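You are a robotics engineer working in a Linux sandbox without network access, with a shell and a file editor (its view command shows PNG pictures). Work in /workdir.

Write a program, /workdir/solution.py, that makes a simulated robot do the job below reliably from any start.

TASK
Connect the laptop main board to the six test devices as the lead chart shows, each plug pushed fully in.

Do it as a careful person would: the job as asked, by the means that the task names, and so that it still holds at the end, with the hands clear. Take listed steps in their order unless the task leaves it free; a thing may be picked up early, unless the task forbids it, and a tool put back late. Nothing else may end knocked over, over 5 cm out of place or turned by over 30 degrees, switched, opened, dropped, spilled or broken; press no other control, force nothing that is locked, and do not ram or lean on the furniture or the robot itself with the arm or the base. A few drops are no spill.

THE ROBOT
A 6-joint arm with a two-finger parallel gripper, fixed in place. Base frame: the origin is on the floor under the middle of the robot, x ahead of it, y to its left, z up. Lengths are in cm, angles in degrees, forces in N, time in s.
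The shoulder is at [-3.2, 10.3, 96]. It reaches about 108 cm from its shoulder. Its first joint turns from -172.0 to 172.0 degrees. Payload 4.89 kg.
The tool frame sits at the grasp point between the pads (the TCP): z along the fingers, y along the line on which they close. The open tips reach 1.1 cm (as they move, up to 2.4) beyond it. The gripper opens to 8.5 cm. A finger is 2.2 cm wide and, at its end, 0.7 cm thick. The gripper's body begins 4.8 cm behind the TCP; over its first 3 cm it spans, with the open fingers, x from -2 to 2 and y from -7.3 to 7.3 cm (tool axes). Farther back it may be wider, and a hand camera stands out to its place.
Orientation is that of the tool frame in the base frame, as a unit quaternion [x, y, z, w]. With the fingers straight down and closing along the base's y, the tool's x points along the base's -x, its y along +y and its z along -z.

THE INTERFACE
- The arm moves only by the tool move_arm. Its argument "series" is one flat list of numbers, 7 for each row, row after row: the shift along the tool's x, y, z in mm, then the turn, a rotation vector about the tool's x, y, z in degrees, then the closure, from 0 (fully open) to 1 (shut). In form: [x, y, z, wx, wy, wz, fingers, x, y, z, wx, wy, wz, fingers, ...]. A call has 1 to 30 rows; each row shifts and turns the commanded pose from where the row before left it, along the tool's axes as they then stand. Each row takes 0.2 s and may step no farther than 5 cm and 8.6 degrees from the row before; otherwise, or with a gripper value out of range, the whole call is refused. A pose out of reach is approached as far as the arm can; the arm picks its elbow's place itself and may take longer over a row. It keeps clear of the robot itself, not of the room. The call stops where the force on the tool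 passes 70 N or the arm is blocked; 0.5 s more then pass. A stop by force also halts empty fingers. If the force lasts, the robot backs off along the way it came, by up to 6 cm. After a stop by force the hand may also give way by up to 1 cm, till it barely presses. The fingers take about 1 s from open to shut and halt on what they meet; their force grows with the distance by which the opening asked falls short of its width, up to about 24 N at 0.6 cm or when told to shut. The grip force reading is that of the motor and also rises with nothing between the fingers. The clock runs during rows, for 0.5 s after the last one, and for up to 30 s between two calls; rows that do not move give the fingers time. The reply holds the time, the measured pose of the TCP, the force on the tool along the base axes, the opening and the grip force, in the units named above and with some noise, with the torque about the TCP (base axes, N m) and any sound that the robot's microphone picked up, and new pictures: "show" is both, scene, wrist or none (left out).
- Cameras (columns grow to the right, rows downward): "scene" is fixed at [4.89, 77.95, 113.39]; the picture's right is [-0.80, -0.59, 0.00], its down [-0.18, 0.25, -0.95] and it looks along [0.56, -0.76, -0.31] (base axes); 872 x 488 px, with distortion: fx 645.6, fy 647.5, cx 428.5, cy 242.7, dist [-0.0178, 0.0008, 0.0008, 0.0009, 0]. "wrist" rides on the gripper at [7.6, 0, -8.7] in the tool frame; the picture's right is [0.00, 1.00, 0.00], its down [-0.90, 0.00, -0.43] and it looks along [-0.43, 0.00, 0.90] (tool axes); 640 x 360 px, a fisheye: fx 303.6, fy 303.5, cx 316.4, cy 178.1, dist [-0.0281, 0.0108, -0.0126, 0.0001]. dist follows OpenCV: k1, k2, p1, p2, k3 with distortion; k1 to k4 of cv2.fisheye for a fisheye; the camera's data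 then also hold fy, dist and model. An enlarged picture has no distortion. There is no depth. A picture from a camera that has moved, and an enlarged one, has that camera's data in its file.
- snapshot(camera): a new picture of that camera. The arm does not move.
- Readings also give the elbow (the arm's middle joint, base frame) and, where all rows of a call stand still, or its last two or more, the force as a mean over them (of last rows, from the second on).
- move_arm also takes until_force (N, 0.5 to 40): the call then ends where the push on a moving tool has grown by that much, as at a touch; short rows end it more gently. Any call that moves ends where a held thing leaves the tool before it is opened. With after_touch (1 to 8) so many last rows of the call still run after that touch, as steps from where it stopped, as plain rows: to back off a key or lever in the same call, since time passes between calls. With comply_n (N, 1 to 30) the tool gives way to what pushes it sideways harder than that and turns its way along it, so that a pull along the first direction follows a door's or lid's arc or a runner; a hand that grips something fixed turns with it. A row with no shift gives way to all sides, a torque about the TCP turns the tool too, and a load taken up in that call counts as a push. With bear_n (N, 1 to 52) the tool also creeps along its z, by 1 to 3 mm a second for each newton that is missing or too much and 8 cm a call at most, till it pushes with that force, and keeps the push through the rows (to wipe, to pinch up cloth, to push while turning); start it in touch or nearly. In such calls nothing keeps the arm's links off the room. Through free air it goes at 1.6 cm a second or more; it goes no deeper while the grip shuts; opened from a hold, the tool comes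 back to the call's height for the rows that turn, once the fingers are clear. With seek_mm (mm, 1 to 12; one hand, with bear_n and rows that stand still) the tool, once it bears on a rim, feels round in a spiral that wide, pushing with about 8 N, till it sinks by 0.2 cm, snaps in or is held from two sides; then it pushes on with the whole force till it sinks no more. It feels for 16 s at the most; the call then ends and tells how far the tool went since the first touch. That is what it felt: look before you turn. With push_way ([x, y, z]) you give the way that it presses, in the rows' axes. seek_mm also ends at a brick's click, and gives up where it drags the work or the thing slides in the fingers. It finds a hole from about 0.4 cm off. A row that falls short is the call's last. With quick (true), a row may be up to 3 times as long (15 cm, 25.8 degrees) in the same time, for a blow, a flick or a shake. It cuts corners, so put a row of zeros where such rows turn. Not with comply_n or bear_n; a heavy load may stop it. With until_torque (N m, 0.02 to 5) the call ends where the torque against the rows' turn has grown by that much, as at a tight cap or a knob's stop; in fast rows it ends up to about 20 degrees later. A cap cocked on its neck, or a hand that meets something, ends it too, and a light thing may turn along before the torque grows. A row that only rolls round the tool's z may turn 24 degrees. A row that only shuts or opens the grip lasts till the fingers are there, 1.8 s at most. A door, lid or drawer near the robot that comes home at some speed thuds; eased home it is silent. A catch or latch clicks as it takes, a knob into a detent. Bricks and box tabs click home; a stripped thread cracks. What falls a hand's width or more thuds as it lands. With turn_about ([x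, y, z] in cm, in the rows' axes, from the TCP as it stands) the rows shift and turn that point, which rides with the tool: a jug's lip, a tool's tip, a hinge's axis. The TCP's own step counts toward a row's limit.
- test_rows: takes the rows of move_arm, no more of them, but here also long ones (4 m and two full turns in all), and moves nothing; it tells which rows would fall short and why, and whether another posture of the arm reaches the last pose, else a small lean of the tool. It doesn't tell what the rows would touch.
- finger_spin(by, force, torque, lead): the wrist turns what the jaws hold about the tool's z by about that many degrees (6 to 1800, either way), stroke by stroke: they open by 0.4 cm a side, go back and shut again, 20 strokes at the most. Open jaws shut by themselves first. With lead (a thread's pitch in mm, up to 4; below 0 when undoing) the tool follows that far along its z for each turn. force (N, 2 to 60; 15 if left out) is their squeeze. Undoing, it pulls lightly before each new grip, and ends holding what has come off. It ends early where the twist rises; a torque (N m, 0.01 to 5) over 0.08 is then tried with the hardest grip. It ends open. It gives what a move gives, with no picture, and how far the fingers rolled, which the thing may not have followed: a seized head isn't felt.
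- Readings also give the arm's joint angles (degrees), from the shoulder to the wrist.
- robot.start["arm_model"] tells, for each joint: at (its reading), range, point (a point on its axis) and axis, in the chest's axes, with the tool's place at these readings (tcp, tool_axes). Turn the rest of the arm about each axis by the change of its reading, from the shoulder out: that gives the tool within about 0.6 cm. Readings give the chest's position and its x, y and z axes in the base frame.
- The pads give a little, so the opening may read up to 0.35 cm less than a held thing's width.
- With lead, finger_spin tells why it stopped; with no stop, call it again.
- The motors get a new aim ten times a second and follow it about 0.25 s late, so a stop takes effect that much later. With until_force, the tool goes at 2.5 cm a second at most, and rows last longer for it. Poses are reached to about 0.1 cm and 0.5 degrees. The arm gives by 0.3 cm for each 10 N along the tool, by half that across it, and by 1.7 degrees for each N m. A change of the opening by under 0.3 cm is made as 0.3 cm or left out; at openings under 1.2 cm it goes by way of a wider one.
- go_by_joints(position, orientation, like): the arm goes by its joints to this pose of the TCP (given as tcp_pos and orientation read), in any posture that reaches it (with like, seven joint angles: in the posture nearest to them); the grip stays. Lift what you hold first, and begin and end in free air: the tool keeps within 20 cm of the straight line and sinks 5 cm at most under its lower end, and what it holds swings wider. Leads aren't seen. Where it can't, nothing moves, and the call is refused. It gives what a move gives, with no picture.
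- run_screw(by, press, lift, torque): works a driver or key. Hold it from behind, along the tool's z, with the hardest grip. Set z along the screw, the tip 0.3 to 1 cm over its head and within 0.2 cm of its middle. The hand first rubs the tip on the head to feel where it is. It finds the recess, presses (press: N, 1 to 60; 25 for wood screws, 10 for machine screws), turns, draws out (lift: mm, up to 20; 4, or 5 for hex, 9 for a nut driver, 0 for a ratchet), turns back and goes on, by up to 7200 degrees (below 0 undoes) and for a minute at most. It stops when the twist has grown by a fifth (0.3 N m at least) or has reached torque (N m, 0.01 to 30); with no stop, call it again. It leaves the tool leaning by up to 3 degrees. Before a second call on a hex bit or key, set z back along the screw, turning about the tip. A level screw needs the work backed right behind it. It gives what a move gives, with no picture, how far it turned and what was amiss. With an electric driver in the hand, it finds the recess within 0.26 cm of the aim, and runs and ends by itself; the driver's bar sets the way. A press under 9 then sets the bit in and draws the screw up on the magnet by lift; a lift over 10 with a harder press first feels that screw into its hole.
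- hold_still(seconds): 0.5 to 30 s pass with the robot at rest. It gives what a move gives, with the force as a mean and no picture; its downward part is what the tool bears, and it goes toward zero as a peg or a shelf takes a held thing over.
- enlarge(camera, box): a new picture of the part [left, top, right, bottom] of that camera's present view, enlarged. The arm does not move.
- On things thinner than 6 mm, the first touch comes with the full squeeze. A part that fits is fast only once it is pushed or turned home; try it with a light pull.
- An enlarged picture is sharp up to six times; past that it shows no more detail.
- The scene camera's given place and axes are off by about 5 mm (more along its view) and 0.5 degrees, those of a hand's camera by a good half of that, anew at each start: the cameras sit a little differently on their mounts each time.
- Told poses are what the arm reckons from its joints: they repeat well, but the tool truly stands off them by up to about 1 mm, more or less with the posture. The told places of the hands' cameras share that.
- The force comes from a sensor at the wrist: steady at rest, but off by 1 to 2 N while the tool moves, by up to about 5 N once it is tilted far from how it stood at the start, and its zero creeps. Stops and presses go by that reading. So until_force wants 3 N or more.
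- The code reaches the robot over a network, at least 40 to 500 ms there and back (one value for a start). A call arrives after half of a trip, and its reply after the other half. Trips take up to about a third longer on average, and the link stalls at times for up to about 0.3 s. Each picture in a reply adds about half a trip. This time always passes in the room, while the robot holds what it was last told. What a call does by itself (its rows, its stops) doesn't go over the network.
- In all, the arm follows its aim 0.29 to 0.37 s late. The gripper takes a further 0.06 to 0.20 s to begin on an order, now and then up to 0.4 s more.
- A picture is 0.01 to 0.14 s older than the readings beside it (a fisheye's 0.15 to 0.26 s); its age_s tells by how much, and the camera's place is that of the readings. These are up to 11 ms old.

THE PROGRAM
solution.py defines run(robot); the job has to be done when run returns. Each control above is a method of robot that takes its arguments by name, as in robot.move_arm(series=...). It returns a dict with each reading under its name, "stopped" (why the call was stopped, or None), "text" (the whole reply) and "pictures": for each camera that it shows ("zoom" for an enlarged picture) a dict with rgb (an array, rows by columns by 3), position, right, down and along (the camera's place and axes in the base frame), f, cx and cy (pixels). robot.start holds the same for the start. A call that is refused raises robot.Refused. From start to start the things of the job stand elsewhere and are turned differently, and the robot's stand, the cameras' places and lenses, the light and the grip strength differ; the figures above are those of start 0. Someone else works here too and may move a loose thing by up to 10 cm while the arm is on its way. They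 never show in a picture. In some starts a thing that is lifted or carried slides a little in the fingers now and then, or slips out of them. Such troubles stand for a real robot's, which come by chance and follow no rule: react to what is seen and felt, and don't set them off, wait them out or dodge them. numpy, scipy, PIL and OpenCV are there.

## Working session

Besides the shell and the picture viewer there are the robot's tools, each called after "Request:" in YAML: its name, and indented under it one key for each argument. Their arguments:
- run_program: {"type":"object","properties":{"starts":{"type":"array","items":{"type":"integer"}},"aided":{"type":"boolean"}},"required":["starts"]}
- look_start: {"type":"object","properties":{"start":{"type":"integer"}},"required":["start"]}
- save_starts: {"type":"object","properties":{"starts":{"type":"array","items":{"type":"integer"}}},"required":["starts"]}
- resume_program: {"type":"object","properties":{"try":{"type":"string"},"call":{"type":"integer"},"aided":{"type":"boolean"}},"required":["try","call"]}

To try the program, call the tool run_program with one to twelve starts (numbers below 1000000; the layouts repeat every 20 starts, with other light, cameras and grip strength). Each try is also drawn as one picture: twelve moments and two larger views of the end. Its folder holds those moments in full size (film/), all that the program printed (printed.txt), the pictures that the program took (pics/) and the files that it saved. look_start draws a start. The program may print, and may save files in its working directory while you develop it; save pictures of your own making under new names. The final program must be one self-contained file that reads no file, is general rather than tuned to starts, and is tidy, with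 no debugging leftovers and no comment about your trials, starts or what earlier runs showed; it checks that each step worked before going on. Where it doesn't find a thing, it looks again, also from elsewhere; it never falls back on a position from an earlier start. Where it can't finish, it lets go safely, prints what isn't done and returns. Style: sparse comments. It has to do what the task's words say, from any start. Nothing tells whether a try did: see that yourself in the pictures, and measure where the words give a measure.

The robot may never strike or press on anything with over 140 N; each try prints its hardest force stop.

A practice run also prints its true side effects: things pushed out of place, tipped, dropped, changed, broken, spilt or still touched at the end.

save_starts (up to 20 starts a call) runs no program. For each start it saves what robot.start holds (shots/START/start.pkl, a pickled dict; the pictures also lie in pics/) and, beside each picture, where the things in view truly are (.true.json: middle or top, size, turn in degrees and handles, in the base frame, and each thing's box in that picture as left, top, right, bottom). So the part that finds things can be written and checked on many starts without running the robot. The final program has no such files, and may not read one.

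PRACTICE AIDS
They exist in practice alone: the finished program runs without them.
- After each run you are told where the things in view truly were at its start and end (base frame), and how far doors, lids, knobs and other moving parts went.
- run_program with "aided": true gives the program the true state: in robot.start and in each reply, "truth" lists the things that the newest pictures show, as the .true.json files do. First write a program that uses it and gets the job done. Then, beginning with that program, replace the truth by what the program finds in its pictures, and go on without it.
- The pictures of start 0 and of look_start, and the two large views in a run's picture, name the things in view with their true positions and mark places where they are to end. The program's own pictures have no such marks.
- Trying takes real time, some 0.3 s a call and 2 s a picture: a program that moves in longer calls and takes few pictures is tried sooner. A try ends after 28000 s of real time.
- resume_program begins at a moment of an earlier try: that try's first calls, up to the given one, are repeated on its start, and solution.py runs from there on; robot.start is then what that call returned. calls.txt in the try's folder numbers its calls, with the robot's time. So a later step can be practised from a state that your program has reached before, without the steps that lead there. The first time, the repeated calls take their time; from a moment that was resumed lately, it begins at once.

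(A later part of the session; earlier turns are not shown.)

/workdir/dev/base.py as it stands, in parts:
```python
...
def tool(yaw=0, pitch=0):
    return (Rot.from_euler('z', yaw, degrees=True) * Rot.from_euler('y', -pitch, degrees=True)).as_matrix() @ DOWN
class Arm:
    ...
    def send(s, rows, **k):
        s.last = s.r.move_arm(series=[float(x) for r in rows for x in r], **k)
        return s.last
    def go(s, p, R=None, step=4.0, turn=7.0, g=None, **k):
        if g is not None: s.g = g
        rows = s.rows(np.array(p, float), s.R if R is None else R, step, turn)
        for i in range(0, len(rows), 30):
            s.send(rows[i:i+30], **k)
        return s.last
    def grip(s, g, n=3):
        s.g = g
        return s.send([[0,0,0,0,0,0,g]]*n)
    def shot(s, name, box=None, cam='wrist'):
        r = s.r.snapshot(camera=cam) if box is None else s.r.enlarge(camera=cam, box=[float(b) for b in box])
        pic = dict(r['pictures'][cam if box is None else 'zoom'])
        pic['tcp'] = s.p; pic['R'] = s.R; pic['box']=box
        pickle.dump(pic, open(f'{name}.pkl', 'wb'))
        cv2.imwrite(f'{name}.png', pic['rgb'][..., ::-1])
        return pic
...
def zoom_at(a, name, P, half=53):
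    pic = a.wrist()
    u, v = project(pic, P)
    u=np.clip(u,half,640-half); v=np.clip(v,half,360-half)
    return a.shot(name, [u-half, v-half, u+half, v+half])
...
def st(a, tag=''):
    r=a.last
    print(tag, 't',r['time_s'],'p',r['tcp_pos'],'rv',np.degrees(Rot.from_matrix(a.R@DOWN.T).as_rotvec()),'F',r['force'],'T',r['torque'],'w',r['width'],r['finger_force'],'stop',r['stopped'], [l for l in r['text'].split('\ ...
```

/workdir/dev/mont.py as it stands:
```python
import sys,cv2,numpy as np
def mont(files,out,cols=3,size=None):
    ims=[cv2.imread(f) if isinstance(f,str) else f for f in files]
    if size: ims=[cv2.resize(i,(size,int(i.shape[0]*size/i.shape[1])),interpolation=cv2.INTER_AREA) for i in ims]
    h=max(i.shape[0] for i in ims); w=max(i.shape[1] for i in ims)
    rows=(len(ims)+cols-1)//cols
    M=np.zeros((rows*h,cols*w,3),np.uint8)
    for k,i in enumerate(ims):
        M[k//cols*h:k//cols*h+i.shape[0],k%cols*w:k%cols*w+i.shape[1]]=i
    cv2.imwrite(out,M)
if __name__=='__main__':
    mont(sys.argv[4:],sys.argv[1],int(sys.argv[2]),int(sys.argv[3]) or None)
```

View /workdir/v/a.png

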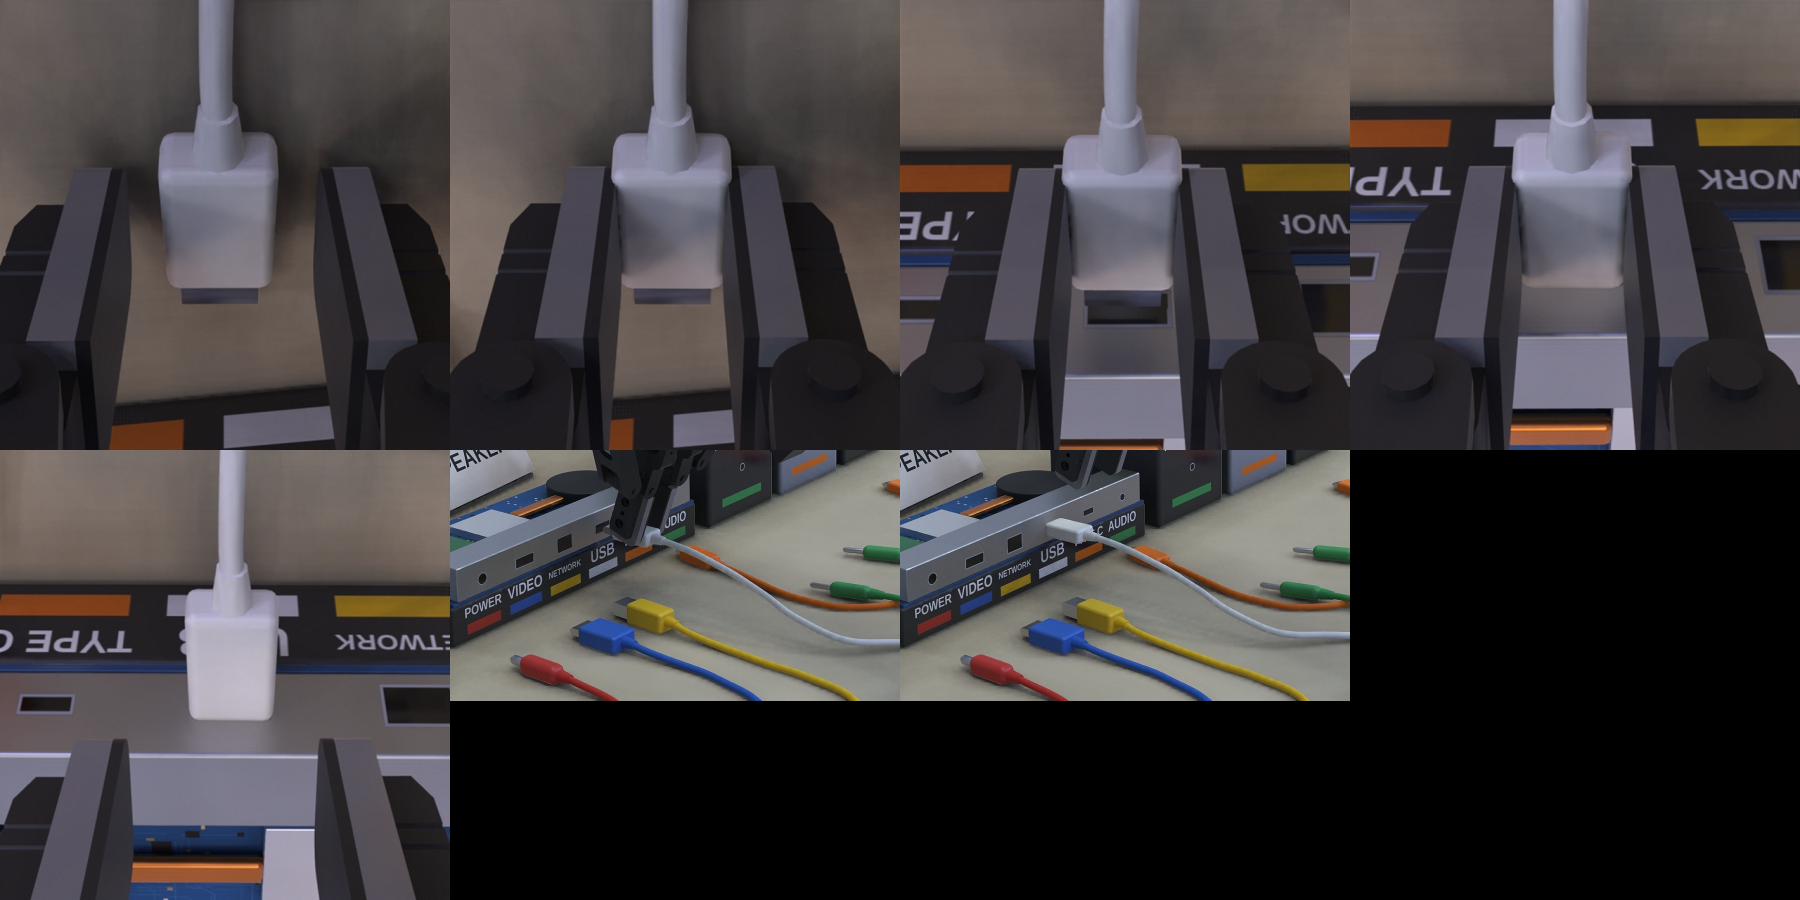

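```bash
cd /workdir; python3 dev/mont.py v/a.png 4 480 $(for i in $(seq 0 19); do echo shots/$i/pics/000_wrist.png; done)
cat dev/base.py > solution.py; cat >> solution.py <<'EOF'
def run(robot):
    a = Arm(robot)
    a.go([48, 14, 103], tool(0, 15))
    a.shot('w0')
    a.shot('z0',[180,20,460,300])
    a.go([52, 14, 86], tool(0, 0))
    a.shot('f0',[170,100,470,350])
    a.grip(.6)
    a.shot('f1',[245,180,385,320])
EOF
```

```text
(no output)
```

View /workdir/v/a.png

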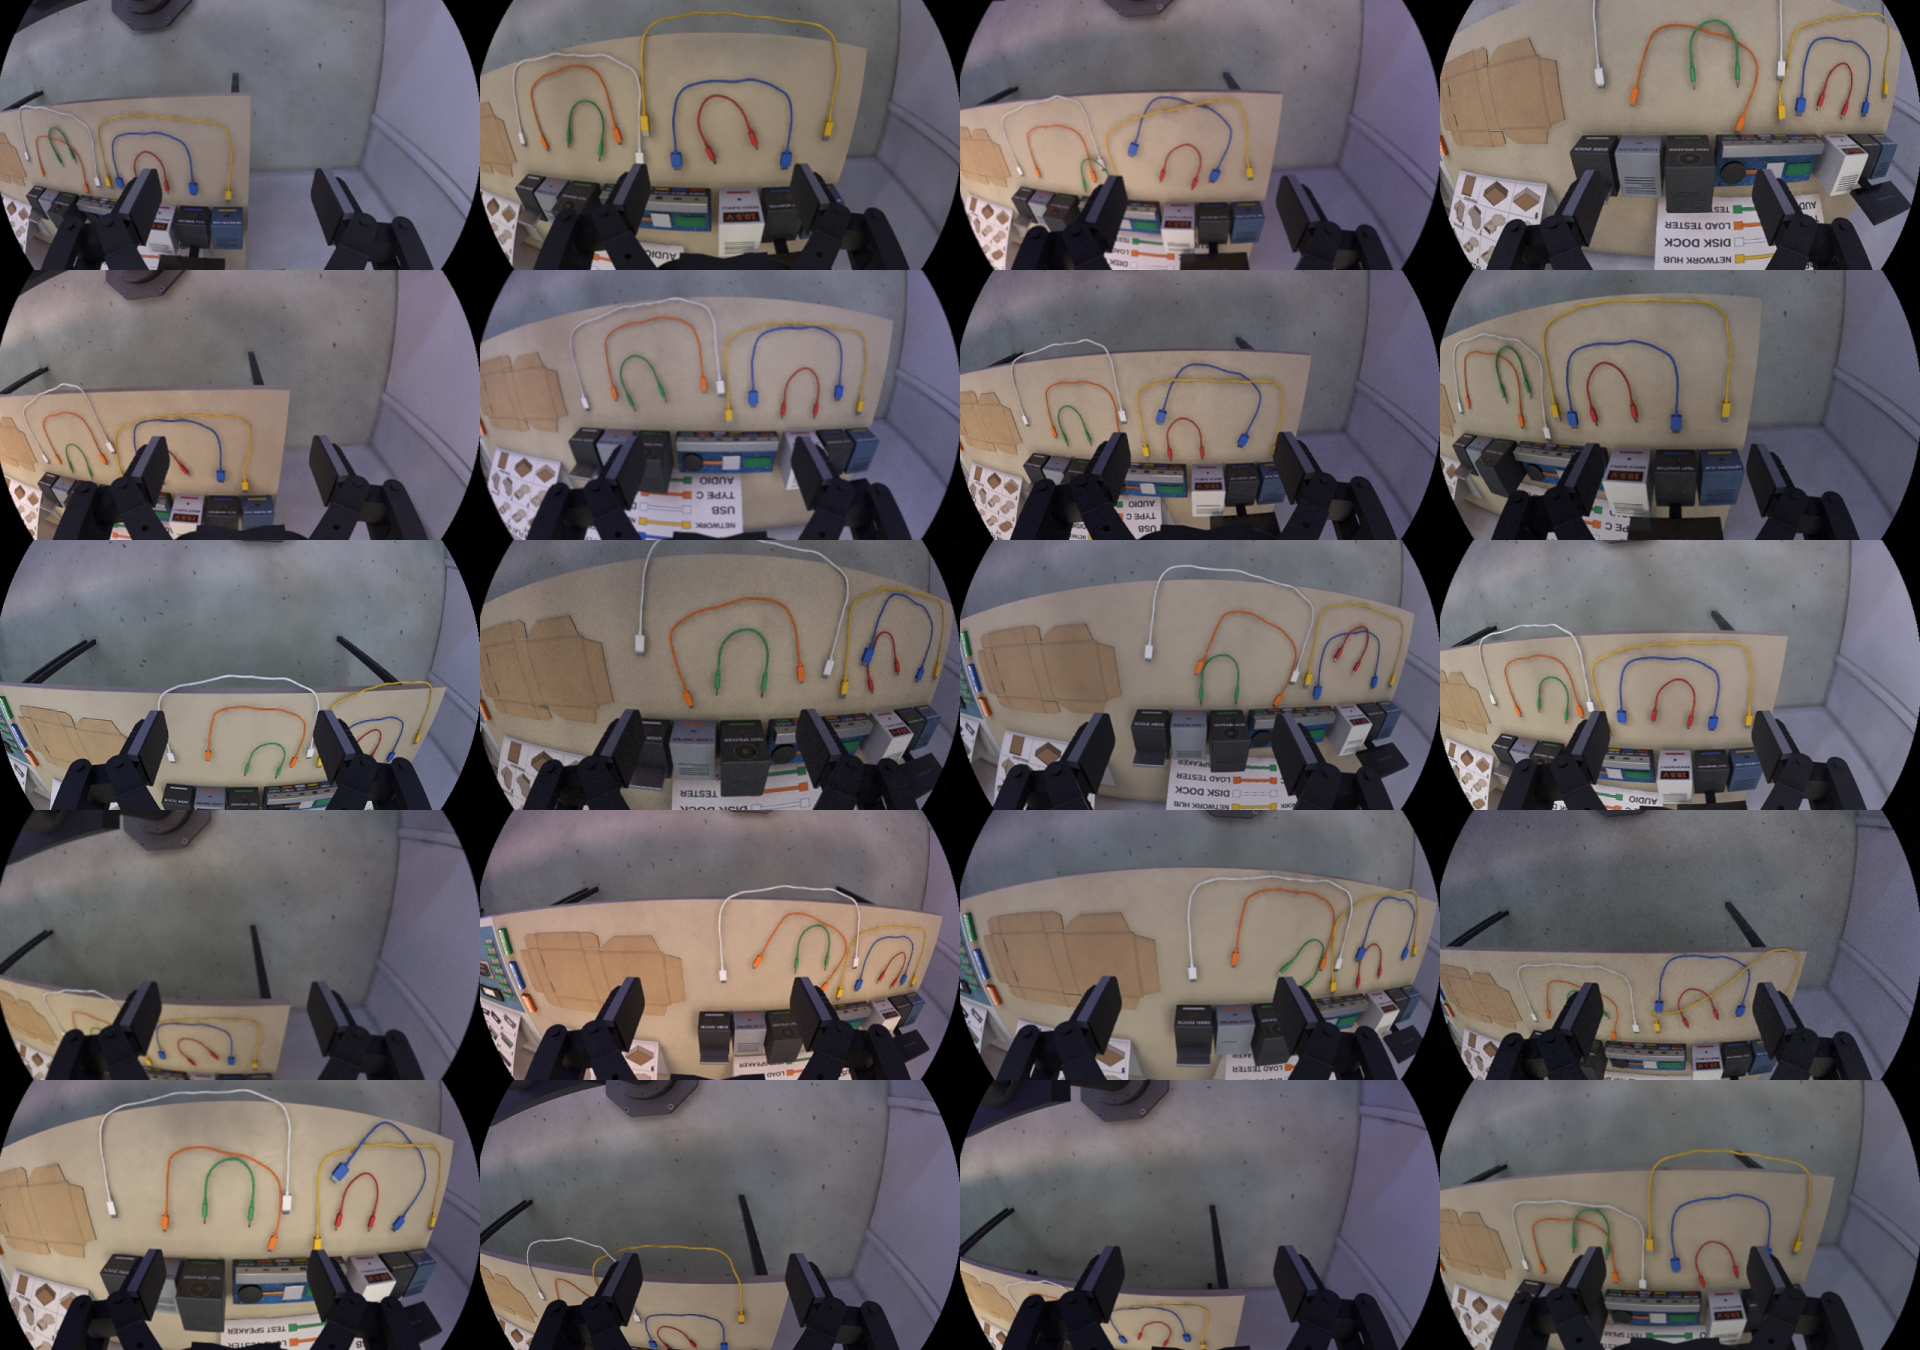

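```bash
cd /workdir; cat dev/base.py > solution.py; cat >> solution.py <<'EOF'
def run(robot):
    a = Arm(robot)
    a.go([50, 14, 103], tool(0, 25))
    a.shot('w0')
    a.shot('z0',[200,40,440,280])
    a.go([60, 14, 102], tool(0, -10))
    a.shot('f0',[170,60,470,360])
    a.grip(.65)
    print(a.last['width'])
    a.shot('f1',[245,180,385,320])
EOF
```

```text
(no output)
```

Request:
run_program:
  starts: [2,5,9,13,15,16,17,19]

```text
start 2: the program ran to its end; ended at 7 s after 7 calls; force stops 0; side effects: none; picture: runs/005_start2/film.png
truly, at the start (base frame, cm): red test lead middle [60.2, 26.0, 74.3]; red plug middle [65.1, 20.3, 74.5], turned -107.0 degrees; red plug middle [67.4, 28.0, 74.5], turned -107.0 degrees; blue test lead middle [51.7, 27.1, 74.2]; blue plug middle [58.0, 14.1, 74.5], turned -114.0 degrees; blue plug middle [65.0, 32.8, 74.5], turned -110.0 degrees; yellow test lead middle [53.7, 23.1, 74.4]; yellow plug middle [71.2, 9.4, 74.6], turned -81.0 degrees; yellow plug middle [64.2, 41.2, 74.6], turned -77.0 degrees; white test lead middle [50.8, -13.0, 74.2]; white plug middle [62.3, 5.1, 74.4], turned -82.0 degrees; white plug middle [67.0, -27.2, 74.4], turned -82.0 degrees; orange test lead middle [56.4, -8.7, 74.2]; orange plug middle [66.4, 1.7, 74.4], turned -89.0 degrees; orange plug middle [66.8, -18.6, 74.4], turned -89.0 degrees; green test lead middle [63.8, 2.3, 74.7]
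truly, at the end (base frame, cm): red test lead middle [60.2, 26.0, 74.3]; red plug middle [65.1, 20.3, 74.5], turned -107.0 degrees; red plug middle [67.4, 28.0, 74.5], turned -107.0 degrees; blue test lead middle [51.7, 27.1, 74.2]; blue plug middle [58.0, 14.1, 74.5], turned -114.0 degrees; blue plug middle [65.0, 32.8, 74.5], turned -110.0 degrees; yellow test lead middle [53.7, 23.1, 74.4]; yellow plug middle [71.2, 9.4, 74.6], turned -81.0 degrees; yellow plug middle [64.2, 41.2, 74.6], turned -77.0 degrees; white test lead middle [50.8, -13.0, 74.2]; white plug middle [62.3, 5.1, 74.4], turned -82.0 degrees; white plug middle [67.0, -27.2, 74.4], turned -82.0 degrees; orange test lead middle [56.4, -8.7, 74.2]; orange plug middle [66.4, 1.7, 74.4], turned -89.0 degrees; orange plug middle [66.8, -18.6, 74.4], turned -89.0 degrees; green test lead middle [63.8, 2.3, 74.7]
2.92

start 5: the program ran to its end; ended at 7 s after 7 calls; force stops 0; side effects: none; picture: runs/005_start5/film.png
truly, at the start (base frame, cm): red test lead middle [62.1, 38.4, 74.3]; red plug middle [68.4, 34.4, 74.5], turned -90.0 degrees; red plug middle [68.4, 42.4, 74.5], turned -90.0 degrees; blue test lead middle [54.4, 36.7, 74.2]; blue plug middle [65.5, 27.5, 74.5], turned -85.0 degrees; blue plug middle [63.9, 47.7, 74.5], turned -85.0 degrees; yellow test lead middle [54.5, 37.8, 74.2]; yellow plug middle [69.7, 22.4, 74.6], turned -86.0 degrees; yellow plug middle [67.5, 55.0, 74.6], turned -86.0 degrees; white test lead middle [51.1, 2.8, 74.2]; white plug middle [63.1, 20.6, 74.4], turned -84.0 degrees; white plug middle [66.8, -11.8, 74.4], turned -84.0 degrees; orange test lead middle [53.2, 6.1, 74.2]; orange plug middle [62.5, 17.1, 74.4], turned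 -85.0 degrees; orange plug middle [64.3, -3.1, 74.4], turned -85.0 degrees; green test lead middle [59.3, 2.6, 74.3]
truly, at the end (base frame, cm): red test lead middle [62.1, 38.4, 74.3]; red plug middle [68.4, 34.4, 74.5], turned -90.0 degrees; red plug middle [68.4, 42.4, 74.5], turned -90.0 degrees; blue test lead middle [54.4, 36.7, 74.2]; blue plug middle [65.5, 27.5, 74.5], turned -85.0 degrees; blue plug middle [63.9, 47.7, 74.5], turned -85.0 degrees; yellow test lead middle [54.5, 37.8, 74.2]; yellow plug middle [69.7, 22.4, 74.6], turned -86.0 degrees; yellow plug middle [67.5, 55.0, 74.6], turned -86.0 degrees; white test lead middle [51.1, 2.8, 74.2]; white plug middle [63.1, 20.6, 74.4], turned -84.0 degrees; white plug middle [66.8, -11.8, 74.4], turned -84.0 degrees; orange test lead middle [53.2, 6.1, 74.2]; orange plug middle [62.5, 17.1, 74.4], turned -85.0 degrees; orange plug middle [64.3, -3.1, 74.4], turned -85.0 degrees; green test lead middle [59.3, 2.6, 74.3]
2.92

start 9: the program ran to its end; ended at 7 s after 7 calls; force stops 0; side effects: none; picture: runs/005_start9/film.png
truly, at the start (base frame, cm): red test lead middle [64.1, 28.0, 74.3]; red plug middle [71.9, 27.3, 74.5], turned -58.0 degrees; red plug middle [67.7, 34.0, 74.5], turned -58.0 degrees; blue test lead middle [57.2, 36.1, 74.2]; blue plug middle [65.4, 24.2, 74.5], turned -101.0 degrees; blue plug middle [69.3, 44.1, 74.5], turned -101.0 degrees; yellow test lead middle [56.2, 34.6, 74.2]; yellow plug middle [72.2, 20.0, 74.6], turned -83.0 degrees; yellow plug middle [68.4, 52.4, 74.6], turned -83.0 degrees; white test lead middle [52.1, 1.3, 73.4]; white plug middle [68.0, 15.5, 74.4], turned -98.0 degrees; white plug middle [63.7, -16.8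, 74.4], turned -98.0 degrees; orange test lead middle [61.7, -2.1, 74.2]; orange plug middle [69.1, 10.2, 74.4], turned -76.0 degrees; orange plug middle [74.1, -9.4, 74.4], turned -76.0 degrees; green test lead middle [64.7, 0.1, 74.3]
truly, at the end (base frame, cm): red test lead middle [64.1, 28.0, 74.3]; red plug middle [71.9, 27.3, 74.5], turned -58.0 degrees; red plug middle [67.7, 34.0, 74.5], turned -58.0 degrees; blue test lead middle [57.2, 36.1, 74.2]; blue plug middle [65.4, 24.2, 74.5], turned -101.0 degrees; blue plug middle [69.3, 44.1, 74.5], turned -101.0 degrees; yellow test lead middle [56.2, 34.6, 74.2]; yellow plug middle [72.2, 20.0, 74.6], turned -83.0 degrees; yellow plug middle [68.4, 52.4, 74.6], turned -83.0 degrees; white test lead middle [52.1, 1.3, 73.4]; white plug middle [68.0, 15.5, 74.4], turned -98.0 degrees; white plug middle [63.7, -16.8, 74.4], turned -98.0 degrees; orange test lead middle [61.7, -2.1, 74.2]; orange plug middle [69.1, 10.2, 74.4], turned -76.0 degrees; orange plug middle [74.1, -9.4, 74.4], turned -76.0 degrees; green test lead middle [64.7, 0.1, 74.3]
3.0

start 13: the program ran to its end; ended at 8 s after 7 calls; force stops 0; side effects: none; picture: runs/005_start13/film.png
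truly, at the start (base frame, cm): red test lead middle [65.9, 36.9, 74.3]; red plug middle [70.3, 30.9, 74.5], turned -111.0 degrees; red plug middle [73.2, 38.3, 74.5], turned -111.0 degrees; blue test lead middle [61.9, 32.7, 74.2]; blue plug middle [72.2, 22.6, 74.5], turned -90.0 degrees; blue plug middle [72.2, 42.9, 74.5], turned -90.0 degrees; yellow test lead middle [59.7, 32.5, 74.2]; yellow plug middle [74.3, 16.6, 74.6], turned -87.0 degrees; yellow plug middle [73.3, 49.2, 74.6], turned -88.0 degrees; white test lead middle [52.5, 0.0, 73.1]; white plug middle [64.7, 18.9, 74.5], turned -78.0 degrees; white plug middle [67.4, -15.2, 74.4], turned -86.0 degrees; orange test lead middle [58.6, 5.9, 74.2]; orange plug middle [72.0, 11.1, 74.4], turned -114.0 degrees; orange plug middle [63.9, -7.5, 74.4], turned -113.0 degrees; green test lead middle [58.3, 5.4, 74.3]
truly, at the end (base frame, cm): red test lead middle [65.9, 36.9, 74.3]; red plug middle [70.3, 30.9, 74.5], turned -111.0 degrees; red plug middle [73.2, 38.3, 74.5], turned -111.0 degrees; blue test lead middle [61.9, 32.7, 74.2]; blue plug middle [72.2, 22.6, 74.5], turned -90.0 degrees; blue plug middle [72.2, 42.9, 74.5], turned -90.0 degrees; yellow test lead middle [59.7, 32.5, 74.2]; yellow plug middle [74.3, 16.6, 74.6], turned -87.0 degrees; yellow plug middle [73.3, 49.2, 74.6], turned -88.0 degrees; white test lead middle [52.5, 0.0, 73.1]; white plug middle [64.7, 18.9, 74.5], turned -78.0 degrees; white plug middle [67.4, -15.2, 74.4], turned -86.0 degrees; orange test lead middle [58.6, 5.9, 74.2]; orange plug middle [72.0, 11.1, 74.4], turned -114.0 degrees; orange plug middle [63.9, -7.5, 74.4], turned -113.0 degrees; green test lead middle [58.3, 5.4, 74.3]
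3.0

start 15: the program ran to its end; ended at 8 s after 7 calls; force stops 0; side effects: none; picture: runs/005_start15/film.png
truly, at the start (base frame, cm): red test lead middle [72.5, 30.0, 74.3]; red plug middle [79.9, 28.4, 74.5], turned -69.0 degrees; red plug middle [77.1, 35.9, 74.5], turned -69.0 degrees; blue test lead middle [65.0, 33.0, 74.2]; blue plug middle [74.2, 21.9, 74.6], turned -96.0 degrees; blue plug middle [76.2, 42.1, 74.5], turned -96.0 degrees; yellow test lead middle [68.8, 41.1, 74.4]; yellow plug middle [81.3, 21.1, 74.6], turned -87.0 degrees; yellow plug middle [79.6, 53.7, 74.6], turned -87.0 degrees; white test lead middle [68.2, -0.9, 74.2]; white plug middle [82.1, 15.4, 74.4], turned -90.0 degrees; white plug middle [82.1, -17.2, 74.4], turned -90.0 degrees; orange test lead middle [73.4, 1.8, 74.2]; orange plug middle [86.2, 8.3, 74.4], turned -108.0 degrees; orange plug middle [80.0, -11.0, 74.4], turned -108.0 degrees; green test lead middle [73.9, 0.8, 74.3]
truly, at the end (base frame, cm): red test lead middle [72.5, 30.0, 74.3]; red plug middle [79.9, 28.4, 74.5], turned -69.0 degrees; red plug middle [77.1, 35.9, 74.5], turned -69.0 degrees; blue test lead middle [65.0, 33.0, 74.2]; blue plug middle [74.2, 21.9, 74.6], turned -96.0 degrees; blue plug middle [76.2, 42.1, 74.5], turned -96.0 degrees; yellow test lead middle [68.8, 41.1, 74.4]; yellow plug middle [81.3, 21.1, 74.6], turned -87.0 degrees; yellow plug middle [79.6, 53.7, 74.6], turned -87.0 degrees; white test lead middle [68.2, -0.9, 74.2]; white plug middle [82.1, 15.4, 74.4], turned -90.0 degrees; white plug middle [82.1, -17.2, 74.4], turned -90.0 degrees; orange test lead middle [73.4, 1.8, 74.2]; orange plug middle [86.2, 8.3, 74.4], turned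 -108.0 degrees; orange plug middle [80.0, -11.0, 74.4], turned -108.0 degrees; green test lead middle [73.9, 0.8, 74.3]
2.92

start 16: the program ran to its end; ended at 10 s after 7 calls; force stops 0; side effects: none; picture: runs/005_start16/film.png
truly, at the start (base frame, cm): red test lead middle [59.1, 34.9, 74.3]; red plug middle [65.2, 30.5, 74.5], turned -93.0 degrees; red plug middle [65.7, 38.5, 74.5], turned -93.0 degrees; blue test lead middle [52.2, 43.4, 74.3]; blue plug middle [55.8, 29.1, 74.6], turned -125.0 degrees; blue plug middle [66.0, 46.6, 74.5], turned -122.0 degrees; yellow test lead middle [54.2, 41.4, 74.3]; yellow plug middle [70.4, 27.0, 74.6], turned -82.0 degrees; yellow plug middle [65.8, 59.2, 74.6], turned -80.0 degrees; white test lead middle [48.3, 3.2, 73.6]; white plug middle [61.8, 19.9, 74.4], turned -88.0 degrees; white plug middle [62.8, -12.6, 74.4], turned -88.0 degrees; orange test lead middle [57.7, 9.5, 74.2]; orange plug middle [70.0, 18.1, 74.4], turned -102.0 degrees; orange plug middle [65.7, -1.8, 74.4], turned -102.0 degrees; green test lead middle [57.4, 10.4, 74.3]
truly, at the end (base frame, cm): red test lead middle [59.1, 34.9, 74.3]; red plug middle [65.2, 30.5, 74.5], turned -93.0 degrees; red plug middle [65.7, 38.5, 74.5], turned -93.0 degrees; blue test lead middle [52.2, 43.4, 74.3]; blue plug middle [55.8, 29.1, 74.6], turned -125.0 degrees; blue plug middle [66.0, 46.6, 74.5], turned -122.0 degrees; yellow test lead middle [54.2, 41.4, 74.3]; yellow plug middle [70.4, 27.0, 74.6], turned -82.0 degrees; yellow plug middle [65.8, 59.2, 74.6], turned -80.0 degrees; white test lead middle [48.3, 3.2, 73.6]; white plug middle [61.8, 19.9, 74.4], turned -88.0 degrees; white plug middle [62.8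, -12.6, 74.4], turned -88.0 degrees; orange test lead middle [57.7, 9.5, 74.2]; orange plug middle [70.0, 18.1, 74.4], turned -102.0 degrees; orange plug middle [65.7, -1.8, 74.4], turned -102.0 degrees; green test lead middle [57.4, 10.4, 74.3]
2.99

start 17: the program ran to its end; ended at 9 s after 7 calls; force stops 0; side effects: none; picture: runs/005_start17/film.png
truly, at the start (base frame, cm): red test lead middle [74.0, 18.2, 74.3]; red plug middle [81.4, 16.9, 74.5], turned -68.0 degrees; red plug middle [78.4, 24.3, 74.5], turned -68.0 degrees; blue test lead middle [69.5, 22.3, 74.2]; blue plug middle [80.2, 12.5, 74.5], turned -88.0 degrees; blue plug middle [79.5, 32.8, 74.5], turned -88.0 degrees; yellow test lead middle [53.5, 18.8, 71.6]; yellow plug middle [67.6, 4.0, 74.8], turned -82.0 degrees; yellow plug middle [65.5, 36.5, 74.7], turned -86.0 degrees; white test lead middle [53.3, -5.0, 71.7]; white plug middle [67.5, 10.9, 74.5], turned -89.0 degrees; white plug middle [65.7, -21.7, 74.5], turned -92.0 degrees; orange test lead middle [65.1, -4.1, 74.2]; orange plug middle [80.1, 0.4, 74.4], turned -124.0 degrees; orange plug middle [68.8, -16.4, 74.4], turned -124.0 degrees; green test lead middle [73.0, -7.7, 74.3]
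truly, at the end (base frame, cm): red test lead middle [74.0, 18.2, 74.3]; red plug middle [81.4, 16.9, 74.5], turned -68.0 degrees; red plug middle [78.4, 24.3, 74.5], turned -68.0 degrees; blue test lead middle [69.5, 22.3, 74.2]; blue plug middle [80.2, 12.5, 74.5], turned -88.0 degrees; blue plug middle [79.5, 32.8, 74.5], turned -88.0 degrees; yellow test lead middle [53.5, 18.8, 71.6]; yellow plug middle [67.6, 4.0, 74.8], turned -82.0 degrees; yellow plug middle [65.5, 36.5, 74.7], turned -86.0 degrees; white test lead middle [53.3, -5.0, 71.7]; white plug middle [67.5, 10.9, 74.5], turned -89.0 degrees; white plug middle [65.7, -21.7, 74.5], turned -92.0 degrees; orange test lead middle [65.1, -4.1, 74.2]; orange plug middle [80.1, 0.4, 74.4], turned -124.0 degrees; orange plug middle [68.8, -16.4, 74.4], turned -124.0 degrees; green test lead middle [73.0, -7.7, 74.3]
3.0

start 19: the program ran to its end; ended at 6 s after 7 calls; force stops 0; side effects: none; picture: runs/005_start19/film.png
truly, at the start (base frame, cm): red test lead middle [78.1, 25.5, 74.3]; red plug middle [85.4, 23.8, 74.5], turned -71.0 degrees; red plug middle [82.8, 31.3, 74.5], turned -71.0 degrees; blue test lead middle [69.2, 26.9, 74.2]; blue plug middle [80.4, 17.8, 74.5], turned -85.0 degrees; blue plug middle [78.5, 38.0, 74.5], turned -85.0 degrees; yellow test lead middle [61.9, 29.5, 73.0]; yellow plug middle [75.1, 12.6, 74.6], turned -92.0 degrees; yellow plug middle [76.5, 45.2, 74.6], turned -92.0 degrees; white test lead middle [70.8, -4.8, 74.2]; white plug middle [86.3, 10.1, 74.4], turned -95.0 degrees; white plug middle [83.2, -22.4, 74.4], turned -95.0 degrees; orange test lead middle [73.8, -5.9, 74.2]; orange plug middle [84.5, 3.7, 74.4], turned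 -93.0 degrees; orange plug middle [83.5, -16.5, 74.4], turned -93.0 degrees; green test lead middle [70.2, 0.7, 74.6]
truly, at the end (base frame, cm): red test lead middle [78.1, 25.5, 74.3]; red plug middle [85.4, 23.8, 74.5], turned -71.0 degrees; red plug middle [82.8, 31.3, 74.5], turned -71.0 degrees; blue test lead middle [69.2, 26.9, 74.2]; blue plug middle [80.4, 17.8, 74.5], turned -85.0 degrees; blue plug middle [78.5, 38.0, 74.5], turned -85.0 degrees; yellow test lead middle [61.9, 29.5, 73.0]; yellow plug middle [75.1, 12.6, 74.6], turned -92.0 degrees; yellow plug middle [76.5, 45.2, 74.6], turned -92.0 degrees; white test lead middle [70.8, -4.8, 74.2]; white plug middle [86.3, 10.1, 74.4], turned -95.0 degrees; white plug middle [83.2, -22.4, 74.4], turned -95.0 degrees; orange test lead middle [73.8, -5.9, 74.2]; orange plug middle [84.5, 3.7, 74.4], turned -93.0 degrees; orange plug middle [83.5, -16.5, 74.4], turned -93.0 degrees; green test lead middle [70.2, 0.7, 74.6]
2.96
```

```bash
cd /workdir; python3 dev/mont.py v/a.png 4 480 $(for i in 2 9 15 17; do echo runs/005_start$i/z0.png; done) $(for i in 2 9 15 17; do echo runs/005_start$i/f0.png; done) $(for i in 2 9 15 17; do echo runs/005_start$i/f1.png; done)
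```

```text
(no output)
```

View /workdir/v/a.png

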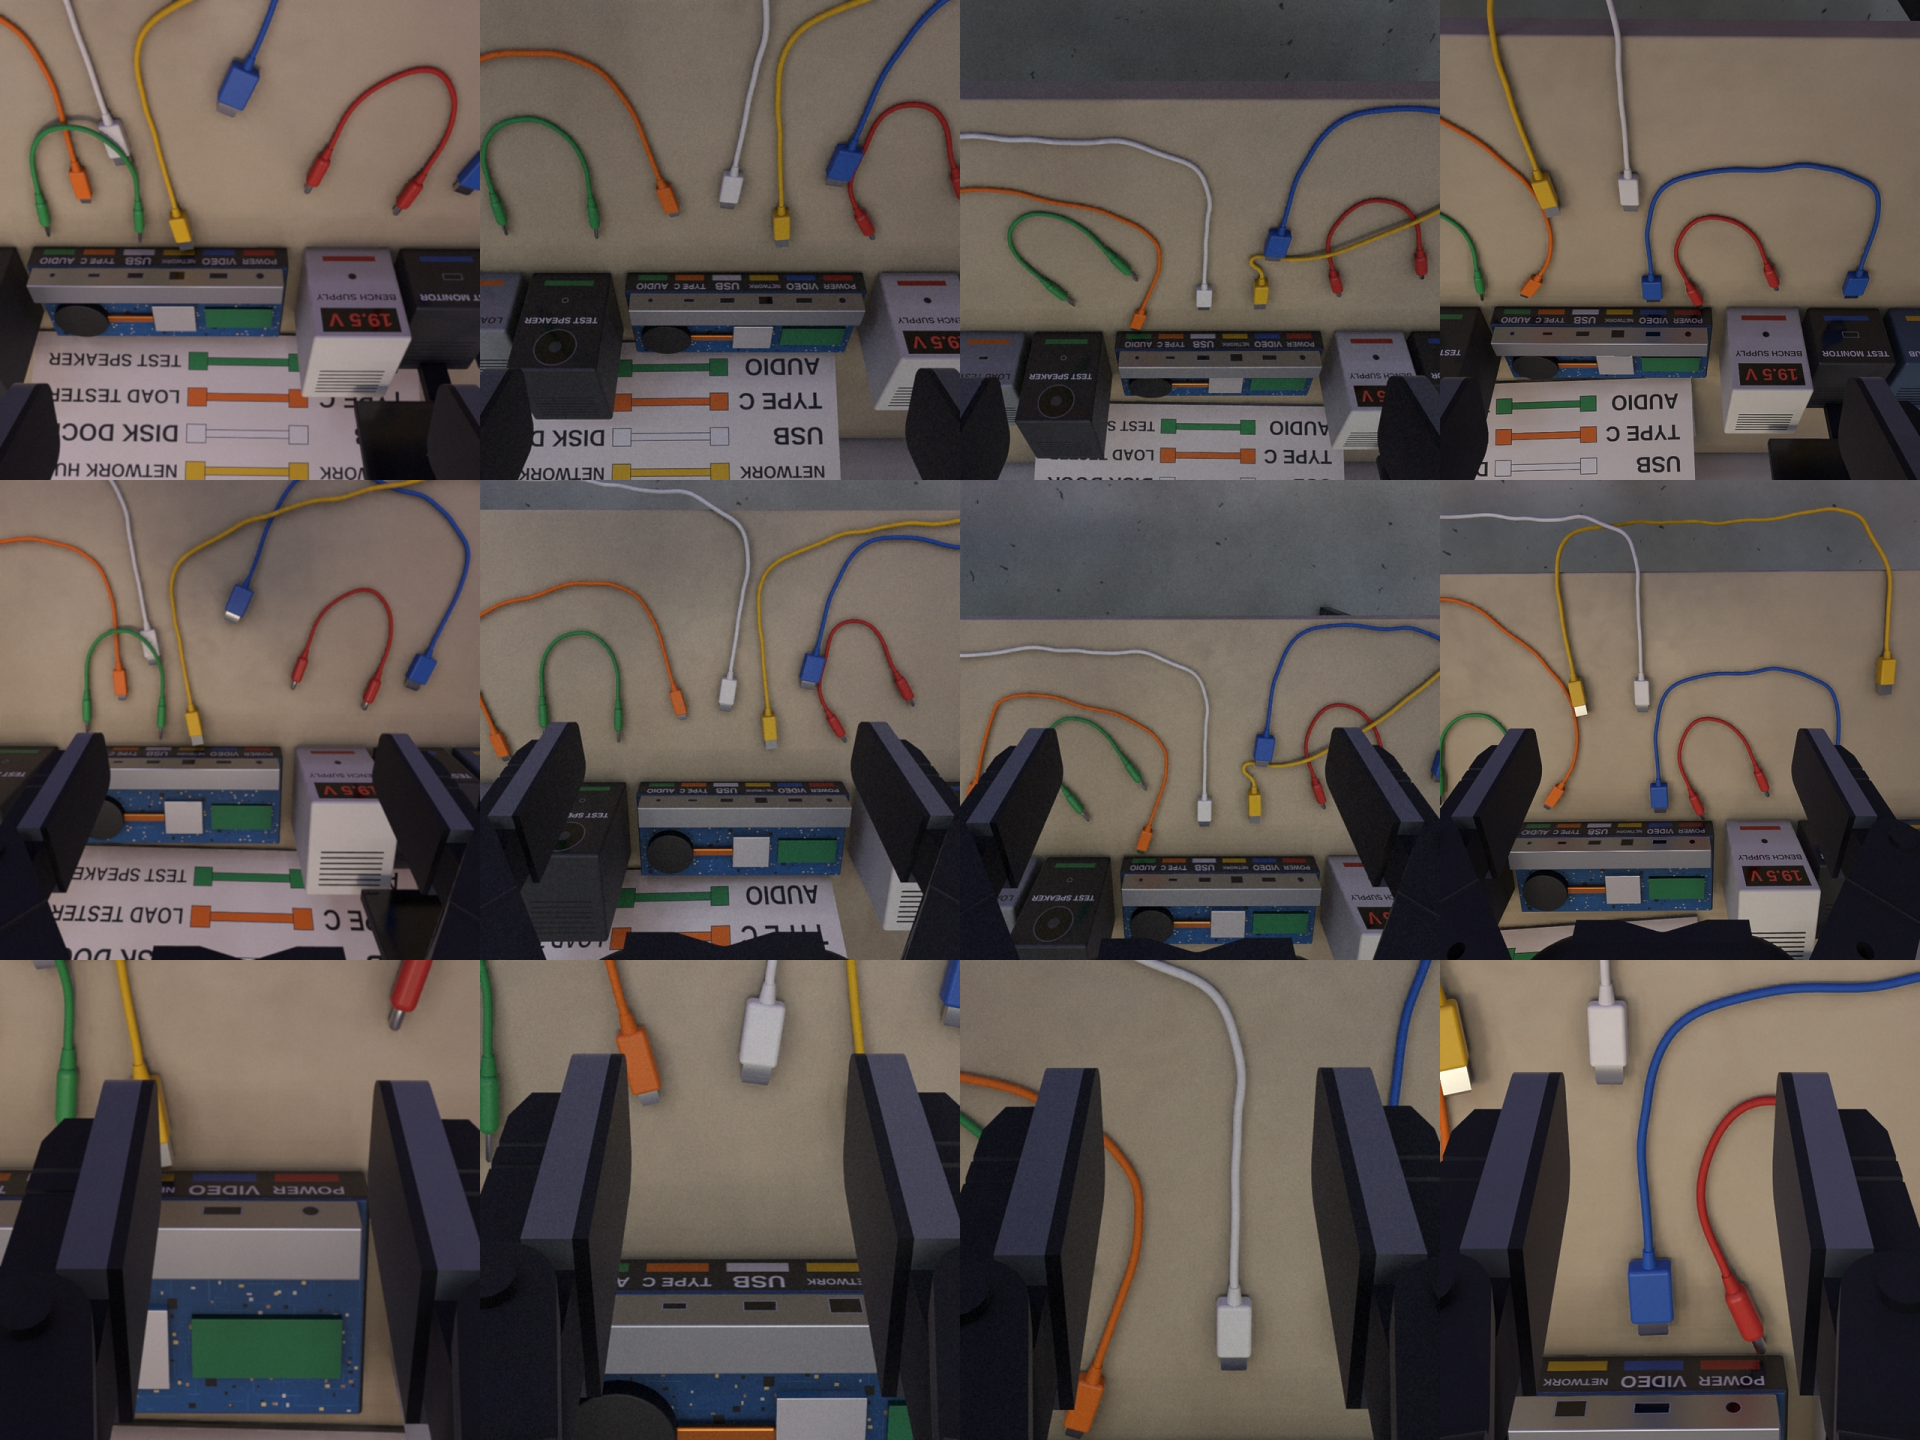

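```bash
cd /workdir; cat >> dev/base.py <<'EOF'
class Arm2(Arm):
    """tracks the commanded pose"""
    def __init__(s, robot):
        super().__init__(robot); s.cp=s.p; s.cR=s.R
    def go(s, p, R=None, step=4.0, turn=7.0, g=None, hold=0, **k):
        if g is not None: s.g=g
        p=np.array(p,float); R=s.cR if R is None else R
        p0,R0=s.cp,s.cR
        w = Rot.from_matrix(R0.T @ R).as_rotvec()
        n = int(max(1, np.ceil(np.linalg.norm(p - p0) / step), np.ceil(np.degrees(np.linalg.norm(w)) / turn)))
        rows=[[*((R0 @ Rot.from_rotvec(w * i / n).as_matrix()).T @ (p - p0) * 10 / n), *np.degrees(w / n), s.g] for i in range(n)]+[[0]*6+[s.g]]*hold
        s.send(rows,**k); s.cp,s.cR=p,R
        if s.last['stopped']: s.cp,s.cR=s.p,s.R
        return s.last
EOF
cat dev/base.py > solution.py; cat >> solution.py <<'EOF'
def run(robot):
    a = Arm2(robot)
    a.go([55, 8, 90], tool(0, 20))
    for name,c,yaw,w,h,nose,py in [('ora',[65.6+.15,-.5-.05],-11,1.3,.8,.62,1.63),('yel',[62.1-.2,9.5],-4,1.4,1.3,1.3,8.9),('red',[62.2-.1,18.6],-2,1.1,1.1,1.0,16.15)]:
        R=tool(yaw,20); a.g=1-(w+1)/8.5
        tip=np.array([c[0]-.1,c[1],74.48])
        a.go(tip-R[:,2]*2.4+[0,0,7],R)
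        a.go(tip-R[:,2]*2.4+[0,0,1.5],R)
        a.go(tip-R[:,2]*2.4,R,step=.5); st(a,'down')
        a.grip(1,1); st(a,'grip')
        zoom_at(a,name+'_grip',tip,60)
        off=a.R.T@(np.array([*c,74+h/2])-a.p)
        a.go(a.cp+[-1.5,0,3.3],R,step=1)
        R=tool(0,20)
        def at(x,dy=0,dz=0): return np.array([x-1.4-nose,py+dy,77.66+dz])-R@off
        a.go(at(68.5),R,step=1)
        zoom_at(a,name+'_near',a.p+R@off,60)
        for dy,dz in [(.4,0),(.3,0),(.2,0),(.1,0),(-.1,0),(-.2,0),(-.3,0),(0,.4),(0,.3),(0,.2),(0,.1),(0,-.1),(0,-.2),(0,-.3),(0,-.4)]:
            a.go(at(68.7,dy,dz),R,step=1); p0=a.p-at(69)
            a.go(at(69.35,dy,dz),R,step=.2,hold=2); print(name,dy,dz,'from',p0,'to',a.p-at(69),a.last['force'],'snap' in a.last['text'])
            a.go(at(68.7,dy,dz),R,step=1)
        a.go(at(68.7),R,step=1)
        for x in np.arange(69.1,71.5,.15):
            a.go(at(x),R,hold=2); print(name,round(x,2),a.p-at(69),a.last['force'],[l for l in a.last['text'].split('\n') if 'heard' in l])
            if abs(a.last['force'][0])>28: break
        zoom_at(a,name+'_in',a.p+R@off,60)
        a.go(a.p,R); st(a,'relax')
        a.grip(1-(w+1)/8.5); st(a,'open')
        a.go(a.cp+[-1,0,3],R); print(a.p-a.cp)
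        zoom_at(a,name+'_after',[68,py,77.7],60)
        a.go(a.cp+[-1,0,4],R)
EOF
```

```text
(no output)
```

Request:
run_program:
  starts: [0]

```text
start 0: the program ran to its end; ended at 250 s after 208 calls; force stops 0; side effects: none; picture: runs/006_start0/film.png
truly, at the start (base frame, cm): red test lead middle [56.0, 22.9, 74.3]; red plug middle [62.2, 18.6, 74.5], turned -92.0 degrees; red plug middle [62.5, 26.6, 74.5], turned -92.0 degrees; blue test lead middle [52.1, 23.5, 74.2]; blue plug middle [62.2, 13.1, 74.5], turned -91.0 degrees; blue plug middle [62.6, 33.4, 74.5], turned -91.0 degrees; yellow test lead middle [49.2, 26.8, 74.2]; yellow plug middle [62.1, 9.5, 74.6], turned -94.0 degrees; yellow plug middle [64.5, 42.0, 74.6], turned -94.0 degrees; white test lead middle [45.6, -7.9, 74.2]; white plug middle [62.6, 5.3, 74.4], turned -102.0 degrees; white plug middle [56.0, -26.7, 74.4], turned -102.0 degrees; orange test lead middle [53.6, -8.4, 74.2]; orange plug middle [65.6, -0.5, 74.4], turned -101.0 degrees; orange plug middle [61.6, -20.4, 74.4], turned -101.0 degrees; green test lead middle [49.1, -5.8, 74.6]
truly, at the end (base frame, cm): red test lead middle [58.8, 19.4, 74.3]; red plug middle [66.4, 16.9, 74.5], turned -77.0 degrees; red plug middle [62.9, 26.2, 74.5], turned -64.0 degrees; blue test lead middle [52.1, 23.5, 74.2]; blue plug middle [62.2, 13.1, 74.5], turned -91.0 degrees; blue plug middle [62.6, 33.4, 74.5], turned -91.0 degrees; yellow test lead middle [51.4, 26.3, 74.2]; yellow plug middle [66.5, 9.3, 74.6], turned -94.0 degrees; yellow plug middle [64.5, 42.0, 74.6], turned -94.0 degrees; white test lead middle [45.6, -7.9, 74.2]; white plug middle [62.6, 5.3, 74.4], turned -102.0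 degrees; white plug middle [56.0, -26.7, 74.4], turned -102.0 degrees; orange test lead middle [54.3, -7.9, 74.2]; orange plug middle [66.9, 1.6, 74.4], turned -92.0 degrees; orange plug middle [61.6, -20.4, 74.4], turned -102.0 degrees; green test lead middle [50.1, -5.5, 74.6]
 0.12] F [-3.3, -0.1, 0.8] T [-0.02, 0.1, 0.0] w 1.41 24.2 stop None []
open t 166.7 p [65.63, 8.97, 78.54] rv [ -0.12 -19.81   0.12] F [0.6, -0.1, -0.1] T [-0.01, 0.06, 0.01] w 2.4 0.1 stop None ['mean force: [-0.02, 0.11, -0.1]']
[ 0.01  0.06 -0.6 ]
down t 172.5 p [61.18, 18.64, 76.65] rv [ -0.35 -20.15  -1.84] F [-2.4, -0.3, 12.3] T [0.01, 0.14, 0.02] w 2.13 0.2 stop None []
grip t 173.8 p [61.2, 18.65, 76.68] rv [ -0.46 -20.28  -1.84] F [-2.6, -0.1, 11.0] T [-0.03, 0.0, -0.02] w 1.08 22.4 stop None ['mean force: [-1.8, 0.02, 11.39]']
red 0.4 0 from [-0.31  0.45 -0.57] to [ 0.05  0.46 -0.63] [-8.2, 0.5, 0.9] False
red 0.3 0 from [-0.31  0.29 -0.62] to [ 0.07  0.31 -0.65] [-8.0, 1.2, 1.0] False
red 0.2 0 from [-0.33  0.29 -0.67] to [ 0.06  0.25 -0.69] [-8.2, -2.2, 0.8] False
red 0.1 0 from [-0.25  0.13 -0.71] to [ 0.06  0.12 -0.71] [-10.4, -0.4, 2.0] False
red -0.1 0 from [-0.33 -0.03 -0.71] to [ 0.04 -0.07 -0.73] [-8.6, -0.6, 1.2] False
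red -0.2 0 from [-0.33 -0.09 -0.67] to [ 0.05 -0.16 -0.74] [-8.5, 1.0, 1.4] False
red -0.3 0 from [-0.25 -0.27 -0.75] to [ 0.06 -0.24 -0.78] [-8.1, 1.1, 1.3] False
red 0 0.4 from [-0.27  0.02 -0.38] to [ 0.05  0.01 -0.37] [-9.1, -2.3, 1.9] False
red 0 0.3 from [-0.34  0.05 -0.51] to [ 0.03  0.03 -0.52] [-8.5, -2.5, -0.2] False
red 0 0.2 from [-0.33  0.06 -0.58] to [ 0.06  0.01 -0.64] [-10.3, -0.2, 0.1] False
red 0 0.1 from [-0.32  0.   -0.67] to [ 0.06  0.02 -0.71] [-8.3, 0.7, 1.8] False
red 0 -0.1 from [-0.32 -0.02 -0.92] to [ 0.05  0.01 -0.96] [-8.4, 0.8, 1.5] False
red 0 -0.2 from [-0.34 -0.01 -1.05] to [ 0.04  0.03 -1.09] [-7.4, 0.9, -0.2] False
red 0 -0.3 from [-0.34  0.01 -1.11] to [ 0.06  0.04 -1.22] [-7.4, 0.9, -0.8] False
red 0 -0.4 from [-0.32  0.   -1.25] to [ 0.06  0.04 -1.27] [-7.2, 0.8, 1.2] False
red 69.1 [ 0.01  0.06 -0.88] [-1.9, -0.2, -1.2] []
red 69.25 [ 0.03  0.07 -0.86] [-7.6, -1.1, 0.1] []
red 69.4 [ 0.04  0.07 -0.85] [-12.0, -0.9, 0.9] []
red 69.55 [ 0.05  0.07 -0.84] [-15.8, -0.6, 1.9] []
red 69.7 [ 0.08  0.05 -0.86] [-19.6, -0.5, 2.6] []
red 69.85 [ 0.09  0.04 -0.85] [-24.2, 0.0, 3.3] []
red 70.0 [ 0.1   0.06 -0.84] [-27.1, -1.6, 3.3] []
red 70.15 [ 0.26  0.05 -0.88] [-28.8, -1.6, 2.5] []
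relax t 245.9 p [65.88, 16.25, 78.14] rv [  0.   -20.15   0.  ] F [-2.3, 0.6, 0.2] T [-0.1, 0.0, -0.02] w 1.08 23.0 stop None []
open t 247.4 p [65.95, 16.31, 78.05] rv [  0.   -20.15   0.  ] F [0.2, 0.5, -0.4] T [-0.09, -0.01, -0.03] w 2.13 0.0 stop None ['mean force: [-0.23, 0.45, -0.25]']
[-0.06  0.   -0.95]
```

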